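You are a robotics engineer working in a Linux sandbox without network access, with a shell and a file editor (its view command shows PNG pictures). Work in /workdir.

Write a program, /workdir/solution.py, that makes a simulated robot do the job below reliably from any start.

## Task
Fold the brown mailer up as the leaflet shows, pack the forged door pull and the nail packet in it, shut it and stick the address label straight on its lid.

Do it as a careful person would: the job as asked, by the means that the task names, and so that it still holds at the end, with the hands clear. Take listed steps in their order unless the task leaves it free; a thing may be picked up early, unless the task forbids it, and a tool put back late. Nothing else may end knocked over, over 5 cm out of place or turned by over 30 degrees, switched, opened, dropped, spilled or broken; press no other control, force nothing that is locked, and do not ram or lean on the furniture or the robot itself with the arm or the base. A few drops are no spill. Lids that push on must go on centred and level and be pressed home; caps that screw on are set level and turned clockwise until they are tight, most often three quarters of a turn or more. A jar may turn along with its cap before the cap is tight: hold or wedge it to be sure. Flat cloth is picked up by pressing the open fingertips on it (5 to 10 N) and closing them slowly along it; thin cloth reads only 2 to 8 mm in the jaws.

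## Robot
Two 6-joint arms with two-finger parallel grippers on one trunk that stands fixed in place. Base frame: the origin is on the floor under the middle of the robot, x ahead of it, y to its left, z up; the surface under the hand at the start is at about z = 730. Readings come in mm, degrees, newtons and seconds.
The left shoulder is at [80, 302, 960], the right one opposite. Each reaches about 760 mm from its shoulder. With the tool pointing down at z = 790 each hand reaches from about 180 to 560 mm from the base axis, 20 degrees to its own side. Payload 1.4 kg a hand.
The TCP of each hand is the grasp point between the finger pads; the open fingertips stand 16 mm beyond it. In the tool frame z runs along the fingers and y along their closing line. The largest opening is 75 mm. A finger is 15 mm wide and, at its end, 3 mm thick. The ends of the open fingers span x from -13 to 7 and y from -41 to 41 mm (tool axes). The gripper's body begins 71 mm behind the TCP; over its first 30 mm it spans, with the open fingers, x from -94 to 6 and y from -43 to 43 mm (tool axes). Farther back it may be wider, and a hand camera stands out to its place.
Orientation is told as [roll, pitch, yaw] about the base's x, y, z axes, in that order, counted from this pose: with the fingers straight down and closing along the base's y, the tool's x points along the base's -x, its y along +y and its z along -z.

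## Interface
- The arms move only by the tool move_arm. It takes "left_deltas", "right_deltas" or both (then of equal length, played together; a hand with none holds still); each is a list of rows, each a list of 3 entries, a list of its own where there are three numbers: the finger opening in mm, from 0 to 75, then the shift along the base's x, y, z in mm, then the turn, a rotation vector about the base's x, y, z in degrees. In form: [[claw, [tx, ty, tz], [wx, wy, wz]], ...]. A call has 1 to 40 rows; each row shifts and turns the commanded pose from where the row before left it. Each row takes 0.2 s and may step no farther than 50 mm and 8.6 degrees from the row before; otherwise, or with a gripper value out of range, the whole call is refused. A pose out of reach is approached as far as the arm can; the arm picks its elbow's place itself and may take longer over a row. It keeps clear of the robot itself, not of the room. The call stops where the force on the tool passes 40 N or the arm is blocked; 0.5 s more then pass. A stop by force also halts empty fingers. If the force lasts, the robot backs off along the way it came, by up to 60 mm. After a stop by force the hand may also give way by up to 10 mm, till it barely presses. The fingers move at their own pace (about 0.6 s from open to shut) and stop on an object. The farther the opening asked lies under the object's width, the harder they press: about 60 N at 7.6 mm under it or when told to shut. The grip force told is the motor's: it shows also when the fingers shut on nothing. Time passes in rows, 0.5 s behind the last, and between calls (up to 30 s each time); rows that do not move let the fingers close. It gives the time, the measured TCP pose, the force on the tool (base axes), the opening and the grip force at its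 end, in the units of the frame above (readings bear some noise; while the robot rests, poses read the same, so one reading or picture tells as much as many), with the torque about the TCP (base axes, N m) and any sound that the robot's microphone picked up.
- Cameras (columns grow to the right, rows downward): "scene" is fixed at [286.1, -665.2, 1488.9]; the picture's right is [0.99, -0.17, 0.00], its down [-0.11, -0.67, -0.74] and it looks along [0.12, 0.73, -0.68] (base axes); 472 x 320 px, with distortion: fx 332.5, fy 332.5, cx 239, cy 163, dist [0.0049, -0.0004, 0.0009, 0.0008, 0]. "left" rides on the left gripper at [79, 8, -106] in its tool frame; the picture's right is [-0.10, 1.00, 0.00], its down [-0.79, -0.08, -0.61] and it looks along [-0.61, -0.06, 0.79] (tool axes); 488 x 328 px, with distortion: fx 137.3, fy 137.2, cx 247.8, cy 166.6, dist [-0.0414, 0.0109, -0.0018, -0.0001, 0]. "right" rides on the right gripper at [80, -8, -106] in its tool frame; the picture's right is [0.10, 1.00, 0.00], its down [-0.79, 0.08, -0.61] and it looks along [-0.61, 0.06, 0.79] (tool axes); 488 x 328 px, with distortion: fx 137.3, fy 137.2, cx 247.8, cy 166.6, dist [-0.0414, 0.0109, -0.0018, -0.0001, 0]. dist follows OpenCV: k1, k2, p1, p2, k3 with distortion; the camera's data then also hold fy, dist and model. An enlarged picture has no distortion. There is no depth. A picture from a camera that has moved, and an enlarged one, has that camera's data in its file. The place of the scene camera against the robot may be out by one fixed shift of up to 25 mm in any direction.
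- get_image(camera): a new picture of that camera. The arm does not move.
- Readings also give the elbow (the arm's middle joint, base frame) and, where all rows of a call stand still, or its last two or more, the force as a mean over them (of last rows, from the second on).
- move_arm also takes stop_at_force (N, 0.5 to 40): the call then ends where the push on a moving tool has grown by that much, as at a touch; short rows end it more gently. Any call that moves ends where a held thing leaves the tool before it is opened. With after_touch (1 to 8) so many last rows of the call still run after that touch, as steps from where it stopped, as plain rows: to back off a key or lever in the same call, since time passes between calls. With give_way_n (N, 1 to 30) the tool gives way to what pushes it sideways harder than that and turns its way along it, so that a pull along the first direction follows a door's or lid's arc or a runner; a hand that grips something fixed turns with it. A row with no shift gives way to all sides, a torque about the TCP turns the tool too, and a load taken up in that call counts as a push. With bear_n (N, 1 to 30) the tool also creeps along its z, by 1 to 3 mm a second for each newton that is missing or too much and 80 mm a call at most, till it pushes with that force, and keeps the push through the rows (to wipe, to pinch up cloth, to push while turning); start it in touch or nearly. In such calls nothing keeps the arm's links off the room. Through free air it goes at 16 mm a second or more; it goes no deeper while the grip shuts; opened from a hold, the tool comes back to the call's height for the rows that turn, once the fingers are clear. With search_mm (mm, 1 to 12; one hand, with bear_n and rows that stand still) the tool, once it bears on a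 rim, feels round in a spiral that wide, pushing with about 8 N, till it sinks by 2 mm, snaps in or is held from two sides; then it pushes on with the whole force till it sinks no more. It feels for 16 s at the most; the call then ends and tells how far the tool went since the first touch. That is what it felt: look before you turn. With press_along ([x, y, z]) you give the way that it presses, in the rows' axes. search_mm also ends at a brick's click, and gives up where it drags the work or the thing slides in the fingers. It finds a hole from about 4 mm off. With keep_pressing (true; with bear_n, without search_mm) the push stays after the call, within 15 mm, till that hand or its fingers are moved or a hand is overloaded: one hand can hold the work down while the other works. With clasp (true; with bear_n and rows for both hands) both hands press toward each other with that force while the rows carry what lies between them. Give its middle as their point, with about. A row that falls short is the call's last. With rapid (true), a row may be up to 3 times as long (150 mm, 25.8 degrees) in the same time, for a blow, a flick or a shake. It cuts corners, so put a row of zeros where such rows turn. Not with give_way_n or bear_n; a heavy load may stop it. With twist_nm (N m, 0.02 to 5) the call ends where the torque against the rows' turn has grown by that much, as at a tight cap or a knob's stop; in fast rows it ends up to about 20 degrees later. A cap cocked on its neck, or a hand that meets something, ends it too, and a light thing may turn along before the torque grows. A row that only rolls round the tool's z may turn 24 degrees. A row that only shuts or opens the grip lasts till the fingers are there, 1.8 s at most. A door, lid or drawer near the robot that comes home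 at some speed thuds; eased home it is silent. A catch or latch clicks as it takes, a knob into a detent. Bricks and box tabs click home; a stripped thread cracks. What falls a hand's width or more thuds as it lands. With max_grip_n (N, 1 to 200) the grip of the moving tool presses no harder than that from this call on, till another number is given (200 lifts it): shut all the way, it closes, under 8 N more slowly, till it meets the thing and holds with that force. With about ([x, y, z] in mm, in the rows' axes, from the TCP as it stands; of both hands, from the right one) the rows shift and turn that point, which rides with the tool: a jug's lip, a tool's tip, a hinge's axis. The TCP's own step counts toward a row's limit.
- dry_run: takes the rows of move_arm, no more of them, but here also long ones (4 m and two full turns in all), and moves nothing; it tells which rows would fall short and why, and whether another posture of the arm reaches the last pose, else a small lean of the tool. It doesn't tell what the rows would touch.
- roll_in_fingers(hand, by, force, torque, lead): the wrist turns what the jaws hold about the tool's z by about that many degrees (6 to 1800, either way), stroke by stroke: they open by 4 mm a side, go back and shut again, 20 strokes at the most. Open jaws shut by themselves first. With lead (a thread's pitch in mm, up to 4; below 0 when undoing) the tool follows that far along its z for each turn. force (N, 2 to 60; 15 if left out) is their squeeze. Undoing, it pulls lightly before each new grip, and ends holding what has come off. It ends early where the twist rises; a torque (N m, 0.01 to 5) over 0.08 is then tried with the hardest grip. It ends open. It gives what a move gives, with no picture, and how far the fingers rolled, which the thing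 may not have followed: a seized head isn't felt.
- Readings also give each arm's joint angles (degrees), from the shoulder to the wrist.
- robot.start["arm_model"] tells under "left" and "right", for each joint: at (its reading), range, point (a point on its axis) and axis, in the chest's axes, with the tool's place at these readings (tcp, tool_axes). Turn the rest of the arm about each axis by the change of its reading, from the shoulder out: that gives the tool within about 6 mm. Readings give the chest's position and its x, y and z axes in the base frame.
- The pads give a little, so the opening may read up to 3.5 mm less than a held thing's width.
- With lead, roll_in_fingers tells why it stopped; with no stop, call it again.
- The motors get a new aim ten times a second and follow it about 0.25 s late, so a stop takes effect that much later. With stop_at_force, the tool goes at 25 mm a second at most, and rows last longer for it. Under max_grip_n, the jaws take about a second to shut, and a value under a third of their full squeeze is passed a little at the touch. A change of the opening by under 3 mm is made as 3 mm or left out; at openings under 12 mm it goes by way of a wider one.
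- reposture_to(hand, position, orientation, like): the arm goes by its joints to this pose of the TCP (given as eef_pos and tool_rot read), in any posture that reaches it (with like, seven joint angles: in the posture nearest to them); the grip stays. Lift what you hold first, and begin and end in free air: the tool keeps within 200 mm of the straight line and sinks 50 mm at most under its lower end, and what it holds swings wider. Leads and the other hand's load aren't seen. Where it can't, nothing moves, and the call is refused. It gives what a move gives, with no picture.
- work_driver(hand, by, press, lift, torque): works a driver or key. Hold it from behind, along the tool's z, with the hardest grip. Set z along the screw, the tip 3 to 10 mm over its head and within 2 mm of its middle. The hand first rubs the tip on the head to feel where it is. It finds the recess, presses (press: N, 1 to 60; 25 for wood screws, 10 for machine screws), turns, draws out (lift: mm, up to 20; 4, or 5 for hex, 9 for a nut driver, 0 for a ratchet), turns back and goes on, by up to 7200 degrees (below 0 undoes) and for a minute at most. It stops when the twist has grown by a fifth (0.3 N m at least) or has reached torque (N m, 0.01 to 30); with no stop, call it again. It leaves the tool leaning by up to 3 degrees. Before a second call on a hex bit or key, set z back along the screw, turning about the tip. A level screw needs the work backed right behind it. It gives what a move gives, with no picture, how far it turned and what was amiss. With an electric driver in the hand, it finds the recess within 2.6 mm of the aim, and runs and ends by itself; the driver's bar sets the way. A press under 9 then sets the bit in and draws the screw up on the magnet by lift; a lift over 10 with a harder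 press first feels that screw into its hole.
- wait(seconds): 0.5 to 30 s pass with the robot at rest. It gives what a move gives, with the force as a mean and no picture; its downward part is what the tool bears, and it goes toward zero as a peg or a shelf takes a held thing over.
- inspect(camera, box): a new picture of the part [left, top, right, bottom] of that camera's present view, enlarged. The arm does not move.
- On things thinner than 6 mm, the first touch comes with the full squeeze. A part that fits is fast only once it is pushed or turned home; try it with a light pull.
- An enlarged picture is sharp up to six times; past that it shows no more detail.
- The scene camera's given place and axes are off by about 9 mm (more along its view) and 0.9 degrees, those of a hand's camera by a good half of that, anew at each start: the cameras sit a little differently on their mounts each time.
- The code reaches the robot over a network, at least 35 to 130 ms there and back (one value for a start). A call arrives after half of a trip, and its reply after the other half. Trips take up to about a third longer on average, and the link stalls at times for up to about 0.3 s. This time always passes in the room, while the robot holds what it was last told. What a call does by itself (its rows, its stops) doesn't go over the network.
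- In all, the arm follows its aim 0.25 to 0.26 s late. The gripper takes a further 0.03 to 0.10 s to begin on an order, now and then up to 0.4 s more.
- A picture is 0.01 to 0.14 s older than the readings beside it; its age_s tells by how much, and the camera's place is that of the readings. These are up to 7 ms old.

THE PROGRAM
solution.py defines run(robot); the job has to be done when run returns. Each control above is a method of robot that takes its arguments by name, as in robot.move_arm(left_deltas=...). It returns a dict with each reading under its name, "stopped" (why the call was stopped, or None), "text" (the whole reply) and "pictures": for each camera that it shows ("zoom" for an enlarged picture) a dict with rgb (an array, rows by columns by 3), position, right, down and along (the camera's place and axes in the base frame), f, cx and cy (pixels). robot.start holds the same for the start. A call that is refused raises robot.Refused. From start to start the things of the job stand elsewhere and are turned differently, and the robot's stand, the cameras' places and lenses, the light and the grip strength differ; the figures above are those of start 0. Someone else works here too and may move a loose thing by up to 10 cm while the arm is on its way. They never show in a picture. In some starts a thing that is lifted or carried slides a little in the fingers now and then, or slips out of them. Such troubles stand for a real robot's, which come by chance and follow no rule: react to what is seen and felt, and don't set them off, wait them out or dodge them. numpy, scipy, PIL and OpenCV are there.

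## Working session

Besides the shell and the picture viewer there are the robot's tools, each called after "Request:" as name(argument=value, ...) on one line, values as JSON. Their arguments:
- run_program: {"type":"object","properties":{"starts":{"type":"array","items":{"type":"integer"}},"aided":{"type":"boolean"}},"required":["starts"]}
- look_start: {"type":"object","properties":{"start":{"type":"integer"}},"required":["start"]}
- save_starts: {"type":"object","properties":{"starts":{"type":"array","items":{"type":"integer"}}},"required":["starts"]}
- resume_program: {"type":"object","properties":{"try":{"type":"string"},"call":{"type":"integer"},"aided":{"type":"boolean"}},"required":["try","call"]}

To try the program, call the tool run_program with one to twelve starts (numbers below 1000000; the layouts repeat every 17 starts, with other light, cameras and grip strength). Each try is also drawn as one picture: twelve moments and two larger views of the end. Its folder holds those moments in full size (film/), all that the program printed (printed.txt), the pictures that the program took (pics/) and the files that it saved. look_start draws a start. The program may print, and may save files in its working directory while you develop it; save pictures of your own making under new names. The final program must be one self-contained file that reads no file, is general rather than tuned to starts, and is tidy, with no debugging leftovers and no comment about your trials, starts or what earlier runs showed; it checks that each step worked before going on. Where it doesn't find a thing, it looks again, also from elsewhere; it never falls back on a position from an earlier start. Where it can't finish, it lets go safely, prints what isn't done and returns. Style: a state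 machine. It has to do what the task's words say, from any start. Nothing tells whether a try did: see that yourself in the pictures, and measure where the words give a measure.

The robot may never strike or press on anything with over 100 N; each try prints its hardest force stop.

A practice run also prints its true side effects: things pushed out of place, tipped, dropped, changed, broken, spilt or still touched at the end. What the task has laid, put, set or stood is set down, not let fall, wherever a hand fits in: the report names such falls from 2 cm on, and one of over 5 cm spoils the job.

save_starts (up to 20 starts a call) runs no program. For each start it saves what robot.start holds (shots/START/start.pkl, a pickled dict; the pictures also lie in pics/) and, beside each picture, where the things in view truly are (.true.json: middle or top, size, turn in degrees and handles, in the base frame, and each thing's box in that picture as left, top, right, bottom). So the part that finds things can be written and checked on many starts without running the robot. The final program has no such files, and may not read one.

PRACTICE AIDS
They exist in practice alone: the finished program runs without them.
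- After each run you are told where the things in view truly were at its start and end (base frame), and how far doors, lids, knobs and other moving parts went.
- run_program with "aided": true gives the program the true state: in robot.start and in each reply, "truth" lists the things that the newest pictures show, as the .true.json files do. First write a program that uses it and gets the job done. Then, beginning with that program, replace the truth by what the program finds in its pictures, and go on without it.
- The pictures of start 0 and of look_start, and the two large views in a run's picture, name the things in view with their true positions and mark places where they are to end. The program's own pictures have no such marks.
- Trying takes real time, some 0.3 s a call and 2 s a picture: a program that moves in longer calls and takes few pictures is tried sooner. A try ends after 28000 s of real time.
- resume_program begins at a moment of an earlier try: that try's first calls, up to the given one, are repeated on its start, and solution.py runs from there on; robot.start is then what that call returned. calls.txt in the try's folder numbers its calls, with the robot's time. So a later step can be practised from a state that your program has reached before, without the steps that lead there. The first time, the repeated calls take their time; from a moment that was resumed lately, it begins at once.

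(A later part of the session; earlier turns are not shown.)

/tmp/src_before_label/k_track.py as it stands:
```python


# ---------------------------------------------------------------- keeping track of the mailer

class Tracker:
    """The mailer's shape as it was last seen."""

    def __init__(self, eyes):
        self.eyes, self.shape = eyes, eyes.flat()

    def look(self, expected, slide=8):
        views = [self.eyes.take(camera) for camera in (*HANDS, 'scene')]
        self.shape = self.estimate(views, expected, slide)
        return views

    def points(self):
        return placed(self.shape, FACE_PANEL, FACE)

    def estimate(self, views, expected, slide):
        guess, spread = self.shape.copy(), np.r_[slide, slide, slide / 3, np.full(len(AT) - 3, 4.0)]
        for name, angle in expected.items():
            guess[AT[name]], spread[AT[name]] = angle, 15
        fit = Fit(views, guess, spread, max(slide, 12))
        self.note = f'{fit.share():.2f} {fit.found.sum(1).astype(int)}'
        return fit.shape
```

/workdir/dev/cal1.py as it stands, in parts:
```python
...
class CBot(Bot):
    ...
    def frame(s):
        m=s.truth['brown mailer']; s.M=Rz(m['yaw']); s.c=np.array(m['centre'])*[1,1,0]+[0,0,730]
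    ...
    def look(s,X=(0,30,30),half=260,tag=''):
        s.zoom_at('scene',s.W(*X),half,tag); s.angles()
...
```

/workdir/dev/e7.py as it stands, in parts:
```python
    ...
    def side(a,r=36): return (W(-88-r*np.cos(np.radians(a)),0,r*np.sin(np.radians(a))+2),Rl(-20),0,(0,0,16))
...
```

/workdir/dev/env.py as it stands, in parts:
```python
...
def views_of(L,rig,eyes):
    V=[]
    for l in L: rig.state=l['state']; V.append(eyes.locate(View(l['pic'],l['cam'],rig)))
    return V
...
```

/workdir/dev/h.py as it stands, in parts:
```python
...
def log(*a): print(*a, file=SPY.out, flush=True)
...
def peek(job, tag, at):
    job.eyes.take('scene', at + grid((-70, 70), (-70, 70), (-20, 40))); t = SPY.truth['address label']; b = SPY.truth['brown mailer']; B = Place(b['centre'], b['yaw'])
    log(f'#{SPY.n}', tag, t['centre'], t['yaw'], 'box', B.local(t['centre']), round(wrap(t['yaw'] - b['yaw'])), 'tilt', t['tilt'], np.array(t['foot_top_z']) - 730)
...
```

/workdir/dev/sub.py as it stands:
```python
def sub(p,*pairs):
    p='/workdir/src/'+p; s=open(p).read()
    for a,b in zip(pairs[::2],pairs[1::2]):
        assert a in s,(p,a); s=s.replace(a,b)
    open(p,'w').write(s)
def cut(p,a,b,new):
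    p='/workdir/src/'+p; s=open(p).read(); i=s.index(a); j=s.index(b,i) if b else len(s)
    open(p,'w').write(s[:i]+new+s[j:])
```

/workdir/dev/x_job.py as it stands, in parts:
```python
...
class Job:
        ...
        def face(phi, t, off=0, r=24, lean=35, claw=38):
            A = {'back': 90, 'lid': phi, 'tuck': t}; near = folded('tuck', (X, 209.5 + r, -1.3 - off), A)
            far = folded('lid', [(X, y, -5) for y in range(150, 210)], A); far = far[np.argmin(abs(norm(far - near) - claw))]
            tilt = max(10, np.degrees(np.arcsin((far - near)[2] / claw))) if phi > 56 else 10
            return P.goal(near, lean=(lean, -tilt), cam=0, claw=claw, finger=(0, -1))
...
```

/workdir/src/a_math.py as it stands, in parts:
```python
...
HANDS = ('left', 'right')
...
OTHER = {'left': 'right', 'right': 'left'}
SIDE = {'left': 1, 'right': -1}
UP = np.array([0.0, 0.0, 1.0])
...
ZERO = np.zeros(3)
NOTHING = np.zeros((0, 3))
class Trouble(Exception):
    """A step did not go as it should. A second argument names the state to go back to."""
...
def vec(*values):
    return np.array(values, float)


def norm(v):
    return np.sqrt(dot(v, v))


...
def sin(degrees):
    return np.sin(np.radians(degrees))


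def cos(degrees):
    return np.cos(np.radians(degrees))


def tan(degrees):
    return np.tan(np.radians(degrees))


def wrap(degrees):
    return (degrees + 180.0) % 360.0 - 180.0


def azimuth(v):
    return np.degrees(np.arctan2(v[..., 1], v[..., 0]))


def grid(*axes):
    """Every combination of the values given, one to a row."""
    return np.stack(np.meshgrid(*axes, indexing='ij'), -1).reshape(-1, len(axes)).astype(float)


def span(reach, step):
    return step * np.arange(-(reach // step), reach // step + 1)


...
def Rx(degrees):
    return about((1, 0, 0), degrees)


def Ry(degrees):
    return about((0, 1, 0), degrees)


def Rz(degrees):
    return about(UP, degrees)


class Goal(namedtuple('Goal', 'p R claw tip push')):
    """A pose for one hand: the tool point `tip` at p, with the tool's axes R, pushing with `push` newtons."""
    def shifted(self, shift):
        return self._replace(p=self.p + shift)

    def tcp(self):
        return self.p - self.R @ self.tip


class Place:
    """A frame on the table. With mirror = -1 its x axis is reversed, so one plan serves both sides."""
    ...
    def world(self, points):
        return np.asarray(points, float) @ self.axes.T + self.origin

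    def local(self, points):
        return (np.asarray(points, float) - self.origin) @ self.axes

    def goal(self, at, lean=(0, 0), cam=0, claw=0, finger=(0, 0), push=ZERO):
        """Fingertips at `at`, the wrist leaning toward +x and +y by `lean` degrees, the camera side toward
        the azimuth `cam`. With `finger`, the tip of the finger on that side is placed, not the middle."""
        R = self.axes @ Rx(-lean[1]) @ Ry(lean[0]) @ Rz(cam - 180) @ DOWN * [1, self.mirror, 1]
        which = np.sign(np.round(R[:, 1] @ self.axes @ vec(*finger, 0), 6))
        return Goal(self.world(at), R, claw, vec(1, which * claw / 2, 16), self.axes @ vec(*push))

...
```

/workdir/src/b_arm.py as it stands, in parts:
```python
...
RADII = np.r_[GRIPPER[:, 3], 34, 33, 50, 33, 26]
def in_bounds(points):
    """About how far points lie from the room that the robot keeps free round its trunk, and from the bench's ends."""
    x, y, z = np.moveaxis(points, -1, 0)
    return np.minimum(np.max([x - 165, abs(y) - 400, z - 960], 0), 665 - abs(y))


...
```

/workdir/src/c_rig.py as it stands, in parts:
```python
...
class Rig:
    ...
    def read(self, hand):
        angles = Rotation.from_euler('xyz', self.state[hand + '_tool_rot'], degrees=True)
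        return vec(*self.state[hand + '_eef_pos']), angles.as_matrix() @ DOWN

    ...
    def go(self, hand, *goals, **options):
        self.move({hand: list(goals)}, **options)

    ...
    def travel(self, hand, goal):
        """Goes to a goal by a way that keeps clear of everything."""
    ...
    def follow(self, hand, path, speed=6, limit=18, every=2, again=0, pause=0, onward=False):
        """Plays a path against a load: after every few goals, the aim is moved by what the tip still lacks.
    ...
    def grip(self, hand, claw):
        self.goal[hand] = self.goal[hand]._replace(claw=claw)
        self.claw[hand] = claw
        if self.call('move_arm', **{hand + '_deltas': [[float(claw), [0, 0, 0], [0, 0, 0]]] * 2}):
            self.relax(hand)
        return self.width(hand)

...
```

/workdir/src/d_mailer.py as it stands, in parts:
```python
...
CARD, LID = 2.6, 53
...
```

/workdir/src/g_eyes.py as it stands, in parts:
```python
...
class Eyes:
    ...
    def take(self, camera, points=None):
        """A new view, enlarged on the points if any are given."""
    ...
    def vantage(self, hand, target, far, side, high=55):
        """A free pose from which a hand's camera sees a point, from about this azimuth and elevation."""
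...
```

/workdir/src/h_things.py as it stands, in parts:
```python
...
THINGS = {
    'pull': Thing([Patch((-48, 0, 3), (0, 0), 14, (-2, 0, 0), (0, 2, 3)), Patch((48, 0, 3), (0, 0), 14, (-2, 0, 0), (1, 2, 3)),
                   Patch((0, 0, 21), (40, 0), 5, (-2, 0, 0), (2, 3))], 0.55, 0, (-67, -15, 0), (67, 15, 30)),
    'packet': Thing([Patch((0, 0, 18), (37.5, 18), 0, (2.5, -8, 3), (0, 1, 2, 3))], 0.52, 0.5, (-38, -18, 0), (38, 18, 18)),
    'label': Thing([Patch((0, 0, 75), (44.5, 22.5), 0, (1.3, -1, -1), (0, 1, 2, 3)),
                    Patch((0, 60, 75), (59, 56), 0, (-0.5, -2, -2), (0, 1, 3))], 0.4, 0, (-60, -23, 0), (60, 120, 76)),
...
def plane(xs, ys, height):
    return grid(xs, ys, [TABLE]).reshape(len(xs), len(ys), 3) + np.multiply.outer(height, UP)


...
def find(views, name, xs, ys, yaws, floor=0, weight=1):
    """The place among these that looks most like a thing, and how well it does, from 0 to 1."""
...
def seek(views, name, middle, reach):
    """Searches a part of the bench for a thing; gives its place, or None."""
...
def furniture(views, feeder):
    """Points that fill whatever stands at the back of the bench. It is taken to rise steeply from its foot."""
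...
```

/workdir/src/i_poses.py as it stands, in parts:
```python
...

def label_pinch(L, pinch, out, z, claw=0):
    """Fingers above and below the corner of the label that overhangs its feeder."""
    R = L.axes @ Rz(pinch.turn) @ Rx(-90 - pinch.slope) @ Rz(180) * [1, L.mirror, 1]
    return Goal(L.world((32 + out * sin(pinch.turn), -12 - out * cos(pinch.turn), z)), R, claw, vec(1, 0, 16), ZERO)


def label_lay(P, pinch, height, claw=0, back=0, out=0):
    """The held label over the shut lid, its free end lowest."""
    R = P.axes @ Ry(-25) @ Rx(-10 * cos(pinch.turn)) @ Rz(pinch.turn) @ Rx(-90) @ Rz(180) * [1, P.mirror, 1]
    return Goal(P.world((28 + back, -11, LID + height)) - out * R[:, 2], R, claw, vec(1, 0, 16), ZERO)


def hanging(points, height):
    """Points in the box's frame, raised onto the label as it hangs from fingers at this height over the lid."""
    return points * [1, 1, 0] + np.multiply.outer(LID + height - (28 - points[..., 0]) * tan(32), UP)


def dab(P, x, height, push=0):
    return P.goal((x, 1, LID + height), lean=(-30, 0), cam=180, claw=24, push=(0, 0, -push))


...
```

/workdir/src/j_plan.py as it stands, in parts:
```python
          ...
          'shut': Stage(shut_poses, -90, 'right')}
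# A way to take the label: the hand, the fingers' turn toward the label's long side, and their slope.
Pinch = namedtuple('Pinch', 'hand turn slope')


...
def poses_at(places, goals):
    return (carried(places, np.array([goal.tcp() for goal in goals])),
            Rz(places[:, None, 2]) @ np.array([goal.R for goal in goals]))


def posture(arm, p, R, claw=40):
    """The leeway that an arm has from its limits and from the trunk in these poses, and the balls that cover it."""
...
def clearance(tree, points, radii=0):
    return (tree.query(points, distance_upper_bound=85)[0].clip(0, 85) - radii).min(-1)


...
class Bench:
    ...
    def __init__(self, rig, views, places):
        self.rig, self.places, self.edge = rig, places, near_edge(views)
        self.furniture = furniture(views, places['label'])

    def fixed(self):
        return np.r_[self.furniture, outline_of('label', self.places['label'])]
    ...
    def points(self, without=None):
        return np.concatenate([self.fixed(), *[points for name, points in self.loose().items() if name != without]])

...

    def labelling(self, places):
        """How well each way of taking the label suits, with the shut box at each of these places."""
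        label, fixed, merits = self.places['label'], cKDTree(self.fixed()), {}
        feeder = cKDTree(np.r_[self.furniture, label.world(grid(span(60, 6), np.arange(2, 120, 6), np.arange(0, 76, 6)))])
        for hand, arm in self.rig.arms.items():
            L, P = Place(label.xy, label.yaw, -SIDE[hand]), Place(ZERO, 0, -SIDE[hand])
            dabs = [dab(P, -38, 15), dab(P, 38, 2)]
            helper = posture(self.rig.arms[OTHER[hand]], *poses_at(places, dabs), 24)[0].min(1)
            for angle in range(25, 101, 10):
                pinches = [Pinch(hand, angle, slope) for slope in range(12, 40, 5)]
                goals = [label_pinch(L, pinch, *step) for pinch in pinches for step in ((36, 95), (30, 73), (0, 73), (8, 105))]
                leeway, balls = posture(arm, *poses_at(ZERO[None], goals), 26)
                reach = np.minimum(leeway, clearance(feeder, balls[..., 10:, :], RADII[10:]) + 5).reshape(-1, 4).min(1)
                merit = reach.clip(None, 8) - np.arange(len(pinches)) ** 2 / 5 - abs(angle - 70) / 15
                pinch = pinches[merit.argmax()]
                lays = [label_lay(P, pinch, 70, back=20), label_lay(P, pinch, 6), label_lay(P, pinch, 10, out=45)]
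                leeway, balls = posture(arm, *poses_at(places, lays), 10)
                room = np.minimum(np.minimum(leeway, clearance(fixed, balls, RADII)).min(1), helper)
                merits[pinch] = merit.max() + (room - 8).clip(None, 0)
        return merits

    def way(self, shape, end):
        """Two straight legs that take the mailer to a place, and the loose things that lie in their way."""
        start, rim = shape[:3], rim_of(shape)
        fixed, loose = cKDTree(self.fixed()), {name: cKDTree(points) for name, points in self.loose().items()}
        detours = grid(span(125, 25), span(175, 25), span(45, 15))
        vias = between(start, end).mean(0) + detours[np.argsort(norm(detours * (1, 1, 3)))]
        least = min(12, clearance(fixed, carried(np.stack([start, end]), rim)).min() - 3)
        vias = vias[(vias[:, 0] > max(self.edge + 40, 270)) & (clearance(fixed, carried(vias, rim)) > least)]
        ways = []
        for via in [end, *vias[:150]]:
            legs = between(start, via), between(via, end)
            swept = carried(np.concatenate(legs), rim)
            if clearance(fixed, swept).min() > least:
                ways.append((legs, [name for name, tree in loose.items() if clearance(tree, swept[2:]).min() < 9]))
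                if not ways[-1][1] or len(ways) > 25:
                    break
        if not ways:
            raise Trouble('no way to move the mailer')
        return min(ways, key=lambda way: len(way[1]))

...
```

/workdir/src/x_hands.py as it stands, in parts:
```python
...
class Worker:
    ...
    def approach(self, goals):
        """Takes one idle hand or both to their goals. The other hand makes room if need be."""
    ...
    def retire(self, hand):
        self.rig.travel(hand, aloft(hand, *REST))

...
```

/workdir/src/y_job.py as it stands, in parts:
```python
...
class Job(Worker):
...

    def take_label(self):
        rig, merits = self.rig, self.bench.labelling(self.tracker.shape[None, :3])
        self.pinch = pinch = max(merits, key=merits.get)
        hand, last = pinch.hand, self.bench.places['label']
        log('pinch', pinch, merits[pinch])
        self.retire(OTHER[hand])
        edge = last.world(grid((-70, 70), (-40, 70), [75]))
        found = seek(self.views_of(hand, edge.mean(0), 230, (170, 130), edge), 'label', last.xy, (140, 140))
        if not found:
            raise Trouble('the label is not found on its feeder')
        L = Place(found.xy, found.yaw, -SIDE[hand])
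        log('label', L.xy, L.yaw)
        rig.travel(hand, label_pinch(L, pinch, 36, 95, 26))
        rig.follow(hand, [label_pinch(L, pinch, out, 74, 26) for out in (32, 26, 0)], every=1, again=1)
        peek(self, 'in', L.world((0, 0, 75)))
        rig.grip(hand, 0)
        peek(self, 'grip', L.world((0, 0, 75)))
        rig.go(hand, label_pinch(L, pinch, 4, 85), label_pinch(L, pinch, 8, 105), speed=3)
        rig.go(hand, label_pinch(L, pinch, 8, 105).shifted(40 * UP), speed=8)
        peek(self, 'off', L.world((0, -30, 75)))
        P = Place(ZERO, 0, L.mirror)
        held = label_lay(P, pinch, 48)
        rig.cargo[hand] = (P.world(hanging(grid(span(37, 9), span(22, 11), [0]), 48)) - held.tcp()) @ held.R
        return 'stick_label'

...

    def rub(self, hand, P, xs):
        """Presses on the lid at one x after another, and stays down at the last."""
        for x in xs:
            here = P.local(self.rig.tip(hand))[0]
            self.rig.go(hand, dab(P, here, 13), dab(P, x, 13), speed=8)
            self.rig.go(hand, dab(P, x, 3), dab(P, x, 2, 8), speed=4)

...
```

```bash
cd /workdir; sed -n 3,90p src/k_track.py; grep -h "^seen" runs/088_*/trace.txt | awk '{print $2,$NF}' | tr '\n' ';'; sed -n 8,19p src/h_things.py;  sed -n 78,100p src/h_things.py; grep -n "def vantage" -A22 src/g_eyes.py
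```

```text
# ---------------------------------------------------------------- keeping track of the mailer

# For each kind of hinge: the angles that it can stand at, in steps that move its far edge by a few millimetres.
SWING = {'front': (0, 165, 6), 'back': (0, 165, 2.5), 'lid': (-40, 95, 2.5), 'tuck': (-30, 125, 7),
         'front ear': (-80, 150, 7), 'back ear': (-80, 150, 7), 'wing': (-20, 170, 7), 'outer': (0, 95, 4),
         'top': (0, 105, 6), 'inner': (0, 110, 7)}
GOOD_SHARE = 0.6


def support(views, nudges, shape):
    """How well pictures bear a shape out: the edges found, less those missed, less card that is not there."""
    total, face = 0, placed(shape, FACE_PANEL[::2], FACE[::2])
    for view, nudge in zip(views, nudges):
        pairs = match(view, shape, nudge, 4)
        if pairs:
            total += ((pairs.merit - 0.35) * np.where(pairs.edges.backed, 0.5, 1)).sum()
        card, light, depth = (sample(image, view.pixels(face, nudge)) for image in (view.card, view.light, view.depth))
        total -= 2 * (0.4 - card)[(card < 0.4) & (light > view.gloom) & (depth > norm(face - view.position))].sum()
    return total


def sought(views, shape, moves, width):
    """The shape, shifted and turned by that one of these moves which suits the pictures best."""
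    return shape + np.r_[moves[search(views, shape, moves, width).argmax()], np.zeros(len(shape) - 3)]


class Tracker:
    """The mailer's shape as it was last seen. `locked` names the hinges that can no longer move, and `in_play`
    those that the work in hand may move."""

    def __init__(self, eyes):
        self.eyes, self.shape, self.locked, self.in_play = eyes, eyes.flat(), set(), []

    def points(self):
        return placed(self.shape, FACE_PANEL, FACE)

    def guess(self, angles):
        shape = self.shape.copy()
        shape[[AT[name] for name in angles]] = list(angles.values())
        return shape

    def lock(self, angles):
        self.shape = self.guess(angles)
        self.locked.update(angles)

    def look(self, expected, slide, clear, rivals):
        """Fits the shape to new pictures. Only with a clear view are hinges swung through all their angles.
        If little is found, the mailer is sought in a wide circle."""
        guess, others = self.guess(expected), [self.guess(angles) for angles in rivals]
        points = placed(np.stack([self.shape, guess, *others]), RIM_PANEL, RIM).reshape(-1, 3)
        views = [self.eyes.take(camera, points) for camera in self.eyes.cameras]
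        fit = self.estimate(views, guess, expected, slide, clear)
        if rivals:
            others = [self.refine(views, other, angles, slide, False) for other, angles in zip(others, rivals)]
            fit = max(fit, *others, key=lambda fit: support(views, fit.nudges, fit.shape))
        if fit.share() < 0.3:
            views = [self.eyes.take(camera) for camera in self.eyes.cameras]
            guess = sought(views, guess, grid(span(140, 10), span(140, 10), span(42, 6)), 9)
            fit = max(fit, self.estimate(views, guess, expected, 10, clear), key=Fit.share)
        if fit.share() < 0.25:
            raise Trouble('the mailer is not seen')
        self.shape = fit.shape

    def estimate(self, views, guess, moved, slide, clear):
        """The best of a fit from the guess and, if that is poor, of one from a place nearby and one with more hinges free."""
        fit = self.refine(views, guess, moved, slide, clear)
        if clear and fit.share() < GOOD_SHARE:
            nearby = sought(views, guess, grid(span(36, 4), span(36, 4), span(12, 3)), 5)
            fit = max(fit, self.refine(views, nearby, moved, 4, clear), key=Fit.share)
        if clear and fit.share() < GOOD_SHARE:
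            fit = max(fit, self.refine(views, fit.shape, self.in_play, 4, clear), key=Fit.share)
        return fit

    def refine(self, views, guess, moved, slide, swing):
        spread = vec(slide, slide, slide / 3, *[0 if name in self.locked else 8 if name in moved else 2 for name in NAMES[1:]])
        fit = Fit(views, guess, spread, 5 + 1.5 * slide)
        shape = fit.shape.copy()
        for name in [name for name in NAMES[1:] if swing and name in moved and name not in self.locked]:
            angles = np.r_[shape[AT[name]], np.arange(*SWING[name.rstrip('+-')])]
            trials = shape + np.outer(angles - angles[0], np.eye(len(AT))[AT[name]])
            surprise = np.minimum(((angles - guess[AT[name]]) / 15) ** 2, 7)
            shape = trials[(vec(*[support(views, fit.nudges, trial) for trial in trials]) - surprise).argmax()]
        changed = abs(shape - fit.shape) > 0
        return Fit(views, np.where(changed, shape, guess), spread, 7, shape) if changed.any() else fit
held 0.72;held 0.73;stuck 0.88;held 0.89;held 0.87;stuck 0.9;held 0.23;stuck 0.15;held 0.86;held 0.88;held 0.87;held 0.88;stuck 0.87;held 0.77;held 0.77;stuck 0.84;held 0.81;held 0.81;stuck 0.89;held 0.64;held 0.77;held 0.69;held 0.72;stuck 0.85;held 0.19;held 0.78;held 0.79;stuck 0.86;held 0.81;held 0.79;stuck 0.88;# A thing has patches, the least score that counts, the weakest side's part in that score, and a bounding box.
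Thing = namedtuple('Thing', 'patches least strict low high')
WHOLE_BENCH = (420, 0), (260, 540)
THINGS = {
    'pull': Thing([Patch((-48, 0, 3), (0, 0), 14, (-2, 0, 0), (0, 2, 3)), Patch((48, 0, 3), (0, 0), 14, (-2, 0, 0), (1, 2, 3)),
                   Patch((0, 0, 21), (40, 0), 5, (-2, 0, 0), (2, 3))], 0.55, 0, (-67, -15, 0), (67, 15, 30)),
    'packet': Thing([Patch((0, 0, 18), (37.5, 18), 0, (2.5, -8, 3), (0, 1, 2, 3))], 0.52, 0.5, (-38, -18, 0), (38, 18, 18)),
    'label': Thing([Patch((0, 0, 75), (44.5, 22.5), 0, (1.3, -1, -1), (0, 1, 2, 3)),
                    Patch((0, 60, 75), (59, 56), 0, (-0.5, -2, -2), (0, 1, 3))], 0.4, 0, (-60, -23, 0), (60, 120, 76)),
    'held label': Thing([Patch((0, 0, 0), (37.3, 22.5), 0, (0.5, -3, -2), (0, 1, 2, 3))], 0.3, 0, None, None),
    'stuck label': Thing([Patch((0, 0, 0), (44.5, 22.5), 0, (0.5, -3, -2), (0, 1, 2, 3))], 0.5, 0, None, None)}
THINGS['boxed packet'] = THINGS['packet']
    scores = weight * ((1 - strict) * scores / sum(len(patch.sides) for patch in patches) + strict * weakest)
    turned, i, j = np.unravel_index(scores.argmax(), scores.shape)
    return Place((xs[i], ys[j]), yaws[turned]), scores.max()


def seek(views, name, middle, reach):
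    """Searches a part of the bench for a thing; gives its place, or None."""
    xs, ys = (at + span(far, 4) for at, far in zip(middle, reach))
    there = norm(plane(xs, ys, 0)[..., :2] - middle) < 30
    turns, weight = (360, 1) if name == 'label' else (180, np.maximum(open_bench(views, xs, ys), there))
    rough, score = find(views, name, xs, ys, np.arange(0, turns, 7.5), weight=weight)
    if score < THINGS[name].least:
        return None
    xs, ys = (at + span(140 if name == 'label' else 85, 1) for at in rough.xy)
    return find(views, name, xs, ys, rough.yaw + span(8, 1))[0]


def outline_of(name, place):
    """Points that fill a thing."""
    low, high = THINGS[name].low, THINGS[name].high
    return place.world(grid(*[np.linspace(a, b, int((b - a) / 9) + 2) for a, b in zip(low, high)]))


90:    def vantage(self, hand, target, far, side, high=55):
91-        """A free pose from which a hand's camera sees a point, from about this azimuth and elevation."""
92-        arm = self.rig.arms[hand]
93-        options = grid(span(90, 15), span(24, 8), span(180, 20), (0.82, 1, 1.2))
94-        sight = Rz(side + options[:, 0]) @ Ry(90 - high - options[:, 1])
95-        R = sight @ Rz(options[:, 2]) @ DOWN @ Ry(14)
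96-        p = target + far * options[:, 3:] * sight[..., 2] - R @ vec(80, 0, -106)
97-        q, room = arm.solve(p, R)
98-        cost = (norm(options[:, :2] / (30, 12)) + 5 * abs(options[:, 3] - 1) + norm(q - self.rig.joints(hand)) / 150
99-                + (20 - room).clip(0) / 8)
100-        order = np.nonzero(room > 10)[0][np.argsort(cost[room > 10])]
101-        for first in range(0, len(order), 200):
102-            some = order[first:first + 200]
103-            for k in some[self.rig.gaps(hand, q[some], 75).min(-1) > 3][:1]:
104-                return Goal(p[k], R[k], 75, ZERO, ZERO)
105-        raise Trouble(f'no place for the {hand} hand to look from')
106-
107-    def on_blank(self, view):
108-        """A camera's pose in the blank's frame, and its slopes by the unknowns."""
109-        unknowns = self.unknowns + 0.01 * np.r_[np.zeros((1, len(USUAL))), np.eye(len(USUAL))]
110-        position, axes = self.camera_pose(view, unknowns)
111-        blank = unknowns[:, PART['blank']]
112-        back = Rz(-blank[:, 2])
```

```bash
cd /workdir; export OMP_NUM_THREADS=1; head -16 src/a_math.py; cat > /tmp/e.py <<'E'
exec(open('/workdir/dev/sub.py').read())
sub('src/b_arm.py', "abs(y) - 400", "abs(y) - 430")
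cut('src/i_poses.py', "def label_pinch", "def dab(", '''def label_pinch(L, pinch, out, z, claw=0):
    """Fingers above and below a corner of the label, where it overhangs its feeder."""
    R = L.axes @ Rz(pinch.turn) @ Rx(-90 - pinch.slope) @ Rz(pinch.roll) * [1, L.mirror, 1]
    return Goal(L.world((29 + out * sin(pinch.turn), pinch.y - out * cos(pinch.turn), z)), R, claw, vec(1, 0, 16), ZERO)


def label_lay(P, pinch, height, claw=0, back=0, out=0):
    """The held label over the shut lid, its free end lowest."""
    L = Place(P.xy, P.yaw + 180 * (P.mirror != pinch.mirror), pinch.mirror)
    R = L.axes @ Ry(-25) @ Rx(-10 * cos(pinch.turn)) @ Rz(pinch.turn) @ Rx(-90) @ Rz(pinch.roll) * [1, L.mirror, 1]
    return Goal(L.world((25 + back, pinch.y, LID + height)) - out * R[:, 2], R, claw, vec(1, 0, 16), ZERO)


def hanging(points, height):
    """Points in the box's frame, raised onto the label as it hangs from fingers at this height over the lid."""
    return points * [1, 1, 0] + np.multiply.outer(LID + height - (25 - points[..., 0]) * tan(32), UP)


''')
sub('src/j_plan.py', '''# A way to take the label: the hand, the fingers' turn toward the label's long side, and their slope.
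Pinch = namedtuple('Pinch', 'hand turn slope')
''', '''# A way to take the label: the hand, the corner, the hand's roll, the fingers' turn toward the label's long side,
# their slope, and their place across the label.
Pinch = namedtuple('Pinch', 'hand mirror roll turn slope y')
# Points on the outer faces of fingers that are open for the label, in the tool frame.
FINGERS = vec(*[(x, side * (11 + thick), z) for side in (1, -1) for edge, thick, z in (
    (-5, 2, 16), (-12, 4, 8), (-18, 5, 0), (-27, 7, -10), (-34, 10, -18), (-40, 12, -25), (-55, 17, -39))
    for x in np.linspace(edge, 7, 9)])
''',
"        self.furniture = furniture(views, places['label'])\n", "        self.furniture = furniture(views, places['label'])\n        self.pinches = self.best_pinches()\n")
cut('src/j_plan.py', "    def labelling(", "    def way(", '''    def best_pinches(self):
        """The best few ways of taking the label from its feeder, each with its merit."""
        label, merits = self.places['label'], {}
        feeder = cKDTree(np.r_[self.furniture, label.world(grid(span(60, 6), range(2, 120, 6), range(0, 76, 6)))])
        for hand, mirror, roll, angle in product(HANDS, (1, -1), (180, 0), [*range(25, 106, 10), 110, 115]):
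            L = Place(label.xy, label.yaw, mirror)
            pinches = [Pinch(hand, mirror, roll, angle, slope, y) for slope in (12, 17, 22, 27) for y in (-11, -16)]
            goals = [label_pinch(L, pinch, *step) for pinch in pinches for step in ((0, 74), (30, 74), (36, 95), (8, 105))]
            leeway, balls = posture(self.rig.arms[hand], *poses_at(ZERO[None], goals), 26)
            reach = np.minimum(leeway, clearance(feeder, balls[..., 10:, :], RADII[10:]) + 5).reshape(-1, 4).min(1)
            x, y, z = L.local(np.array([goal.tcp() + FINGERS @ goal.R.T for goal in goals[::4]])).T
            past = np.max([abs(x) - 60, 1 - y, z - 75], 0).min(0)
            odd = vec(*[(pinch.slope - 12) ** 2 / 35 - (pinch.y + 11) / 4 for pinch in pinches]) + abs(angle - 65) / 15
            merit = reach.clip(None, 8) + (past - 5).clip(None, 0) - odd - 2 * (roll == 0)
            merits[pinches[merit.argmax()]] = merit.max()
        return {pinch: merits[pinch] for pinch in sorted(merits, key=merits.get)[-8:]}

    def labelling(self, places):
        """How well each way of taking the label suits, with the shut box at each of these places."""
        fixed, merits = cKDTree(self.fixed()), {}
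        for pinch, merit in self.pinches.items():
            P, arms = Place(ZERO, 0, -SIDE[pinch.hand]), self.rig.arms
            lays = [label_lay(P, pinch, 70, back=20), label_lay(P, pinch, 6), label_lay(P, pinch, 10, out=45)]
            leeway, balls = posture(arms[pinch.hand], *poses_at(places, lays), 10)
            helper = posture(arms[OTHER[pinch.hand]], *poses_at(places, [dab(P, -38, 15), dab(P, 38, 2)]), 24)[0]
            room = np.minimum(np.minimum(leeway, clearance(fixed, balls, RADII)).min(1), helper.min(1))
            merits[pinch] = merit + (room - 8).clip(None, 0)
        return merits

''')
cut('src/y_job.py', "    def take_label(", "    def rub(", '''    def find_label(self, hand):
        """Where the label lies on its feeder, if it does."""
        last = self.bench.places['label']
        edge = last.world(grid((-70, 70), (-40, 70), [75]))
        return seek(self.views_of(hand, edge.mean(0), 230, (170, 130), edge), 'label', last.xy, (140, 140))

    def take_label(self):
        rig, merits = self.rig, self.bench.labelling(self.tracker.shape[None, :3])
        self.pinch = pinch = sorted(merits, key=merits.get)[-1 - self.attempt // 2]
        hand = pinch.hand
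        log('pinch', pinch, merits[pinch])
        self.retire(OTHER[hand])
        found = self.find_label(hand)
        if not found:
            raise Trouble('the label is not found on its feeder')
        L = Place(found.xy, found.yaw, pinch.mirror)
        log('label', L.xy, L.yaw)
        rig.travel(hand, label_pinch(L, pinch, 36, 95, 26))
        deep = -4 * min(self.attempt, 2)
        rig.follow(hand, [label_pinch(L, pinch, out, 74, 26) for out in (35, 29, deep)], every=1, again=1)
        peek(self, 'in', L.world((0, 0, 75)))
        rig.grip(hand, 0)
        peek(self, 'grip', L.world((0, 0, 75)))
        rig.go(hand, label_pinch(L, pinch, 4, 85), label_pinch(L, pinch, 8, 105), speed=3)
        rig.go(hand, label_pinch(L, pinch, 8, 105).shifted(40 * UP), speed=8)
        peek(self, 'off', L.world((0, -30, 75)))
        P = Place(ZERO, 0, L.mirror)
        held = label_lay(P, pinch, 48)
        rig.cargo[hand] = (P.world(hanging(grid(span(37, 9), span(22, 11), [0]), 48)) - held.tcp()) @ held.R
        return 'stick_label'

    def label_over(self, hand, P, name, heights):
        """Sees the label on or over the lid; `heights` gives its height at points in the box's frame."""
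        view = self.eyes.take(hand, P.world(grid((-90, 90), (-56, 56), (LID, LID + 45))))
        xs, ys = (at + span(75, 1) for at in P.xy)
        floor = heights(P.local(plane(xs, ys, 0)))[..., 2]
        place, score = find([view], name, xs, ys, P.yaw + span(24, 1), floor)
        log('seen', name, P.local(place.origin), wrap(place.yaw - P.yaw), round(score, 2))
        peek(self, 'seen', P.world((0, 0, LID)))
        return place if score > THINGS[name].least else None

    def aim_label(self, work, helper, side):
        """Brings the held label over the middle of the lid, as the other hand sees it from one side.
        Gives the place that the hand has to aim at for that, or None if no label is seen."""
        rig, P = self.rig, self.place()
        sight = P.world((-15, 0, LID + 20)), 210, azimuth(-P.axes[:, 0]) + side, 76 - abs(side) / 5
        self.face(helper, *sight)
        P = aim = self.look()
        post = rig.goal[helper]
        self.approach({work: label_lay(P, self.pinch, 70, back=20)})
        rig.go(work, label_lay(P, self.pinch, 52), speed=8)
        if rig.goal[helper] is not post:
            rig.travel(helper, self.eyes.vantage(helper, *sight))
        for _ in range(4):
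            seen = self.label_over(helper, P, 'held label', lambda points: hanging(points, 52))
            if not seen:
                return None
            shift, twist = P.xy - seen.xy, wrap(P.yaw - seen.yaw)
            if norm(shift) < 2 and abs(twist) < 1.5:
                break
            aim = Place(aim.xy + shift, aim.yaw + twist, self.mirror)
            rig.go(work, label_lay(aim, self.pinch, 52), speed=5)
        return aim

    def stick_label(self):
        """Lays the label's free end on the lid, presses it on with the other hand, and lets the held end go."""
        rig, pinch = self.rig, self.pinch
        work, helper = pinch.hand, OTHER[pinch.hand]
        self.mirror = -SIDE[work]
        aim = self.aim_label(work, helper, 0) or self.aim_label(work, helper, 50 * SIDE[work])
        if not aim:
            self.retire(work)
            if not self.find_label(helper):
                raise Trouble('the label is lost', 'give_up')
            rig.cargo[work] = NOTHING
            raise Trouble('the label has stayed on its feeder', 'take_label')
        P = self.place()
        rig.go(work, *[label_lay(aim, pinch, height, back=back) for height, back in ((30, 0), (18, 3), (6, 5))], speed=3)
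        rig.cargo[work] = NOTHING
        peek(self, 'down', P.world((0, 0, LID)))
        rig.travel(helper, dab(P, -28, 40))
        self.rub(helper, P, (-28, -6))
        rig.go(work, label_lay(aim, pinch, 10, 10, 5), speed=2)
        rig.go(work, *[label_lay(aim, pinch, 10, 10, 5, out) for out in (15, 45)], speed=3)
        rig.go(work, label_lay(aim, pinch, 45, 10, 5, 60), speed=15)
        peek(self, 'out', P.world((0, 0, LID)))
        return 'smooth_label'

''')
E
python3 /tmp/e.py; grep -n "def vantage" -B16 src/g_eyes.py | head -30; cat dev/ss.py; cat src/z_run.py; grep -n "^class Place" -A22 src/a_math.py
```

```text
from collections import Counter, namedtuple
from contextlib import suppress
from copy import copy

import cv2
import numpy as np
from scipy import ndimage
from scipy.spatial import cKDTree
from scipy.spatial.transform import Rotation

TABLE = 730.0
HANDS = ('left', 'right')
CAMERAS = (*HANDS, 'scene')
OTHER = {'left': 'right', 'right': 'left'}
SIDE = {'left': 1, 'right': -1}
UP = np.array([0.0, 0.0, 1.0])
74-        part = max(1 / 6, 1.15 * (np.ptp(at, axis=0) / size).max() + 0.03)
75-        corner = ((at.min(0) + at.max(0) - part * size) / 2).clip(0, size - part * size)
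76-        return [int(value) for value in (*corner, *(corner + part * size))] if part < 0.85 else None
77-
78-    def take(self, camera, points=None):
79-        """A new view, enlarged on the points if any are given."""
80-        box = None if points is None else self.window(camera, points)
81-        if box:
82-            view = View(self.rig.robot.inspect(camera=camera, box=box)['pictures']['zoom'], camera, self.rig)
83-        else:
84-            view = View(self.rig.robot.get_image(camera=camera)['pictures'][camera], camera, self.rig)
85-            self.lenses.setdefault(camera, view)
86-        if camera in HANDS and norm(self.rig.force(camera)) > 12:
87-            view.load = self.rig.force(camera)
88-        return self.locate(view)
89-
90:    def vantage(self, hand, target, far, side, high=55):
"""best shut stations over all layouts"""
exec(open('/workdir/dev/st.py').read())
only=[int(a) for a in sys.argv[1:]]
for n,b,flat in benches():
    if only and n not in only: continue
    b.places={'label':b.places['label']}; shape=flat.copy(); shape[:3]=(400,40,-90)
    for k,v in {'front':90,'back':90,'lid':-3,'tuck':58,'wing+':95,'wing-':95,**{k.replace('*',m):a for m in '+-' for k,a in {'front ear*':89.5,'back ear*':89.5,'outer*':89.5,'top*':87,'inner*':92}.items()}}.items(): shape[AT[k]]=v
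    out=[]
    for m in (1,-1):
        pl,me,_=b.stations('shut',m,shape); k=me.argmax(); lab=b.labelling(pl[k][None]); p=max(lab,key=lab.get)
        out.append((me[k],f"m{m} {pl[k].round().astype(int)} {me[k]:.0f} lab {p.hand[0]}{p.turn}/{p.slope} {lab[p][0]:.0f}",why(b,'shut',m,shape,pl[k])))
    out.sort(reverse=True); print(n,out[0][1],'|',out[1][1].split(' lab')[0],out[0][2] if only else '',flush=True)


# ---------------------------------------------------------------- the program

# The parts of the job, each with the state that follows it.
PARTS = {'folding the mailer up': 'pack', 'packing the nail packet and the door pull': 'wing',
         'shutting the mailer': 'take_label', 'sticking the label on': 'done'}


def run(robot):
    job, states = Job(robot), [Job.FIRST]
    while states[-1] not in ('done', 'give_up'):
        states.append(job.step(states[-1]))
    if states[-1] == 'give_up':
        job.give_up()
        print('not done:', '; '.join(part for part, following in PARTS.items() if following not in states))
123:class Place:
124-    """A frame on the table. With mirror = -1 its x axis is reversed, so one plan serves both sides."""
125-
126-    def __init__(self, xy, yaw, mirror=1):
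127-        self.xy, self.yaw, self.mirror = vec(*xy[:2]), wrap(yaw), mirror
128-        self.origin = vec(*self.xy, TABLE)
129-        self.axes = Rz(yaw) * [mirror, 1, 1]
130-
131-    def world(self, points):
132-        return np.asarray(points, float) @ self.axes.T + self.origin
133-
134-    def local(self, points):
135-        return (np.asarray(points, float) - self.origin) @ self.axes
136-
137-    def goal(self, at, lean=(0, 0), cam=0, claw=0, finger=(0, 0), push=ZERO):
138-        """Fingertips at `at`, the wrist leaning toward +x and +y by `lean` degrees, the camera side toward
139-        the azimuth `cam`. With `finger`, the tip of the finger on that side is placed, not the middle."""
140-        R = self.axes @ Rx(-lean[1]) @ Ry(lean[0]) @ Rz(cam - 180) @ DOWN * [1, self.mirror, 1]
141-        which = np.sign(np.round(R[:, 1] @ self.axes @ vec(*finger, 0), 6))
142-        return Goal(self.world(at), R, claw, vec(1, which * claw / 2, 16), self.axes @ vec(*push))
143-
144-    def swung(self, goal, point, axis, degrees):
145-        """A goal turned about a line that is given in this frame."""Traceback (most recent call last):
  File "/tmp/e.py", line 2, in <module>
    sub('src/b_arm.py', "abs(y) - 400", "abs(y) - 430")
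    ~~~^^^^^^^^^^^^^^^^^^^^^^^^^^^^^^^^^^^^^^^^^^^^^^^^
  File "<string>", line 2, in sub
FileNotFoundError: [Errno 2] No such file or directory: '/workdir/src/src/b_arm.py'
```

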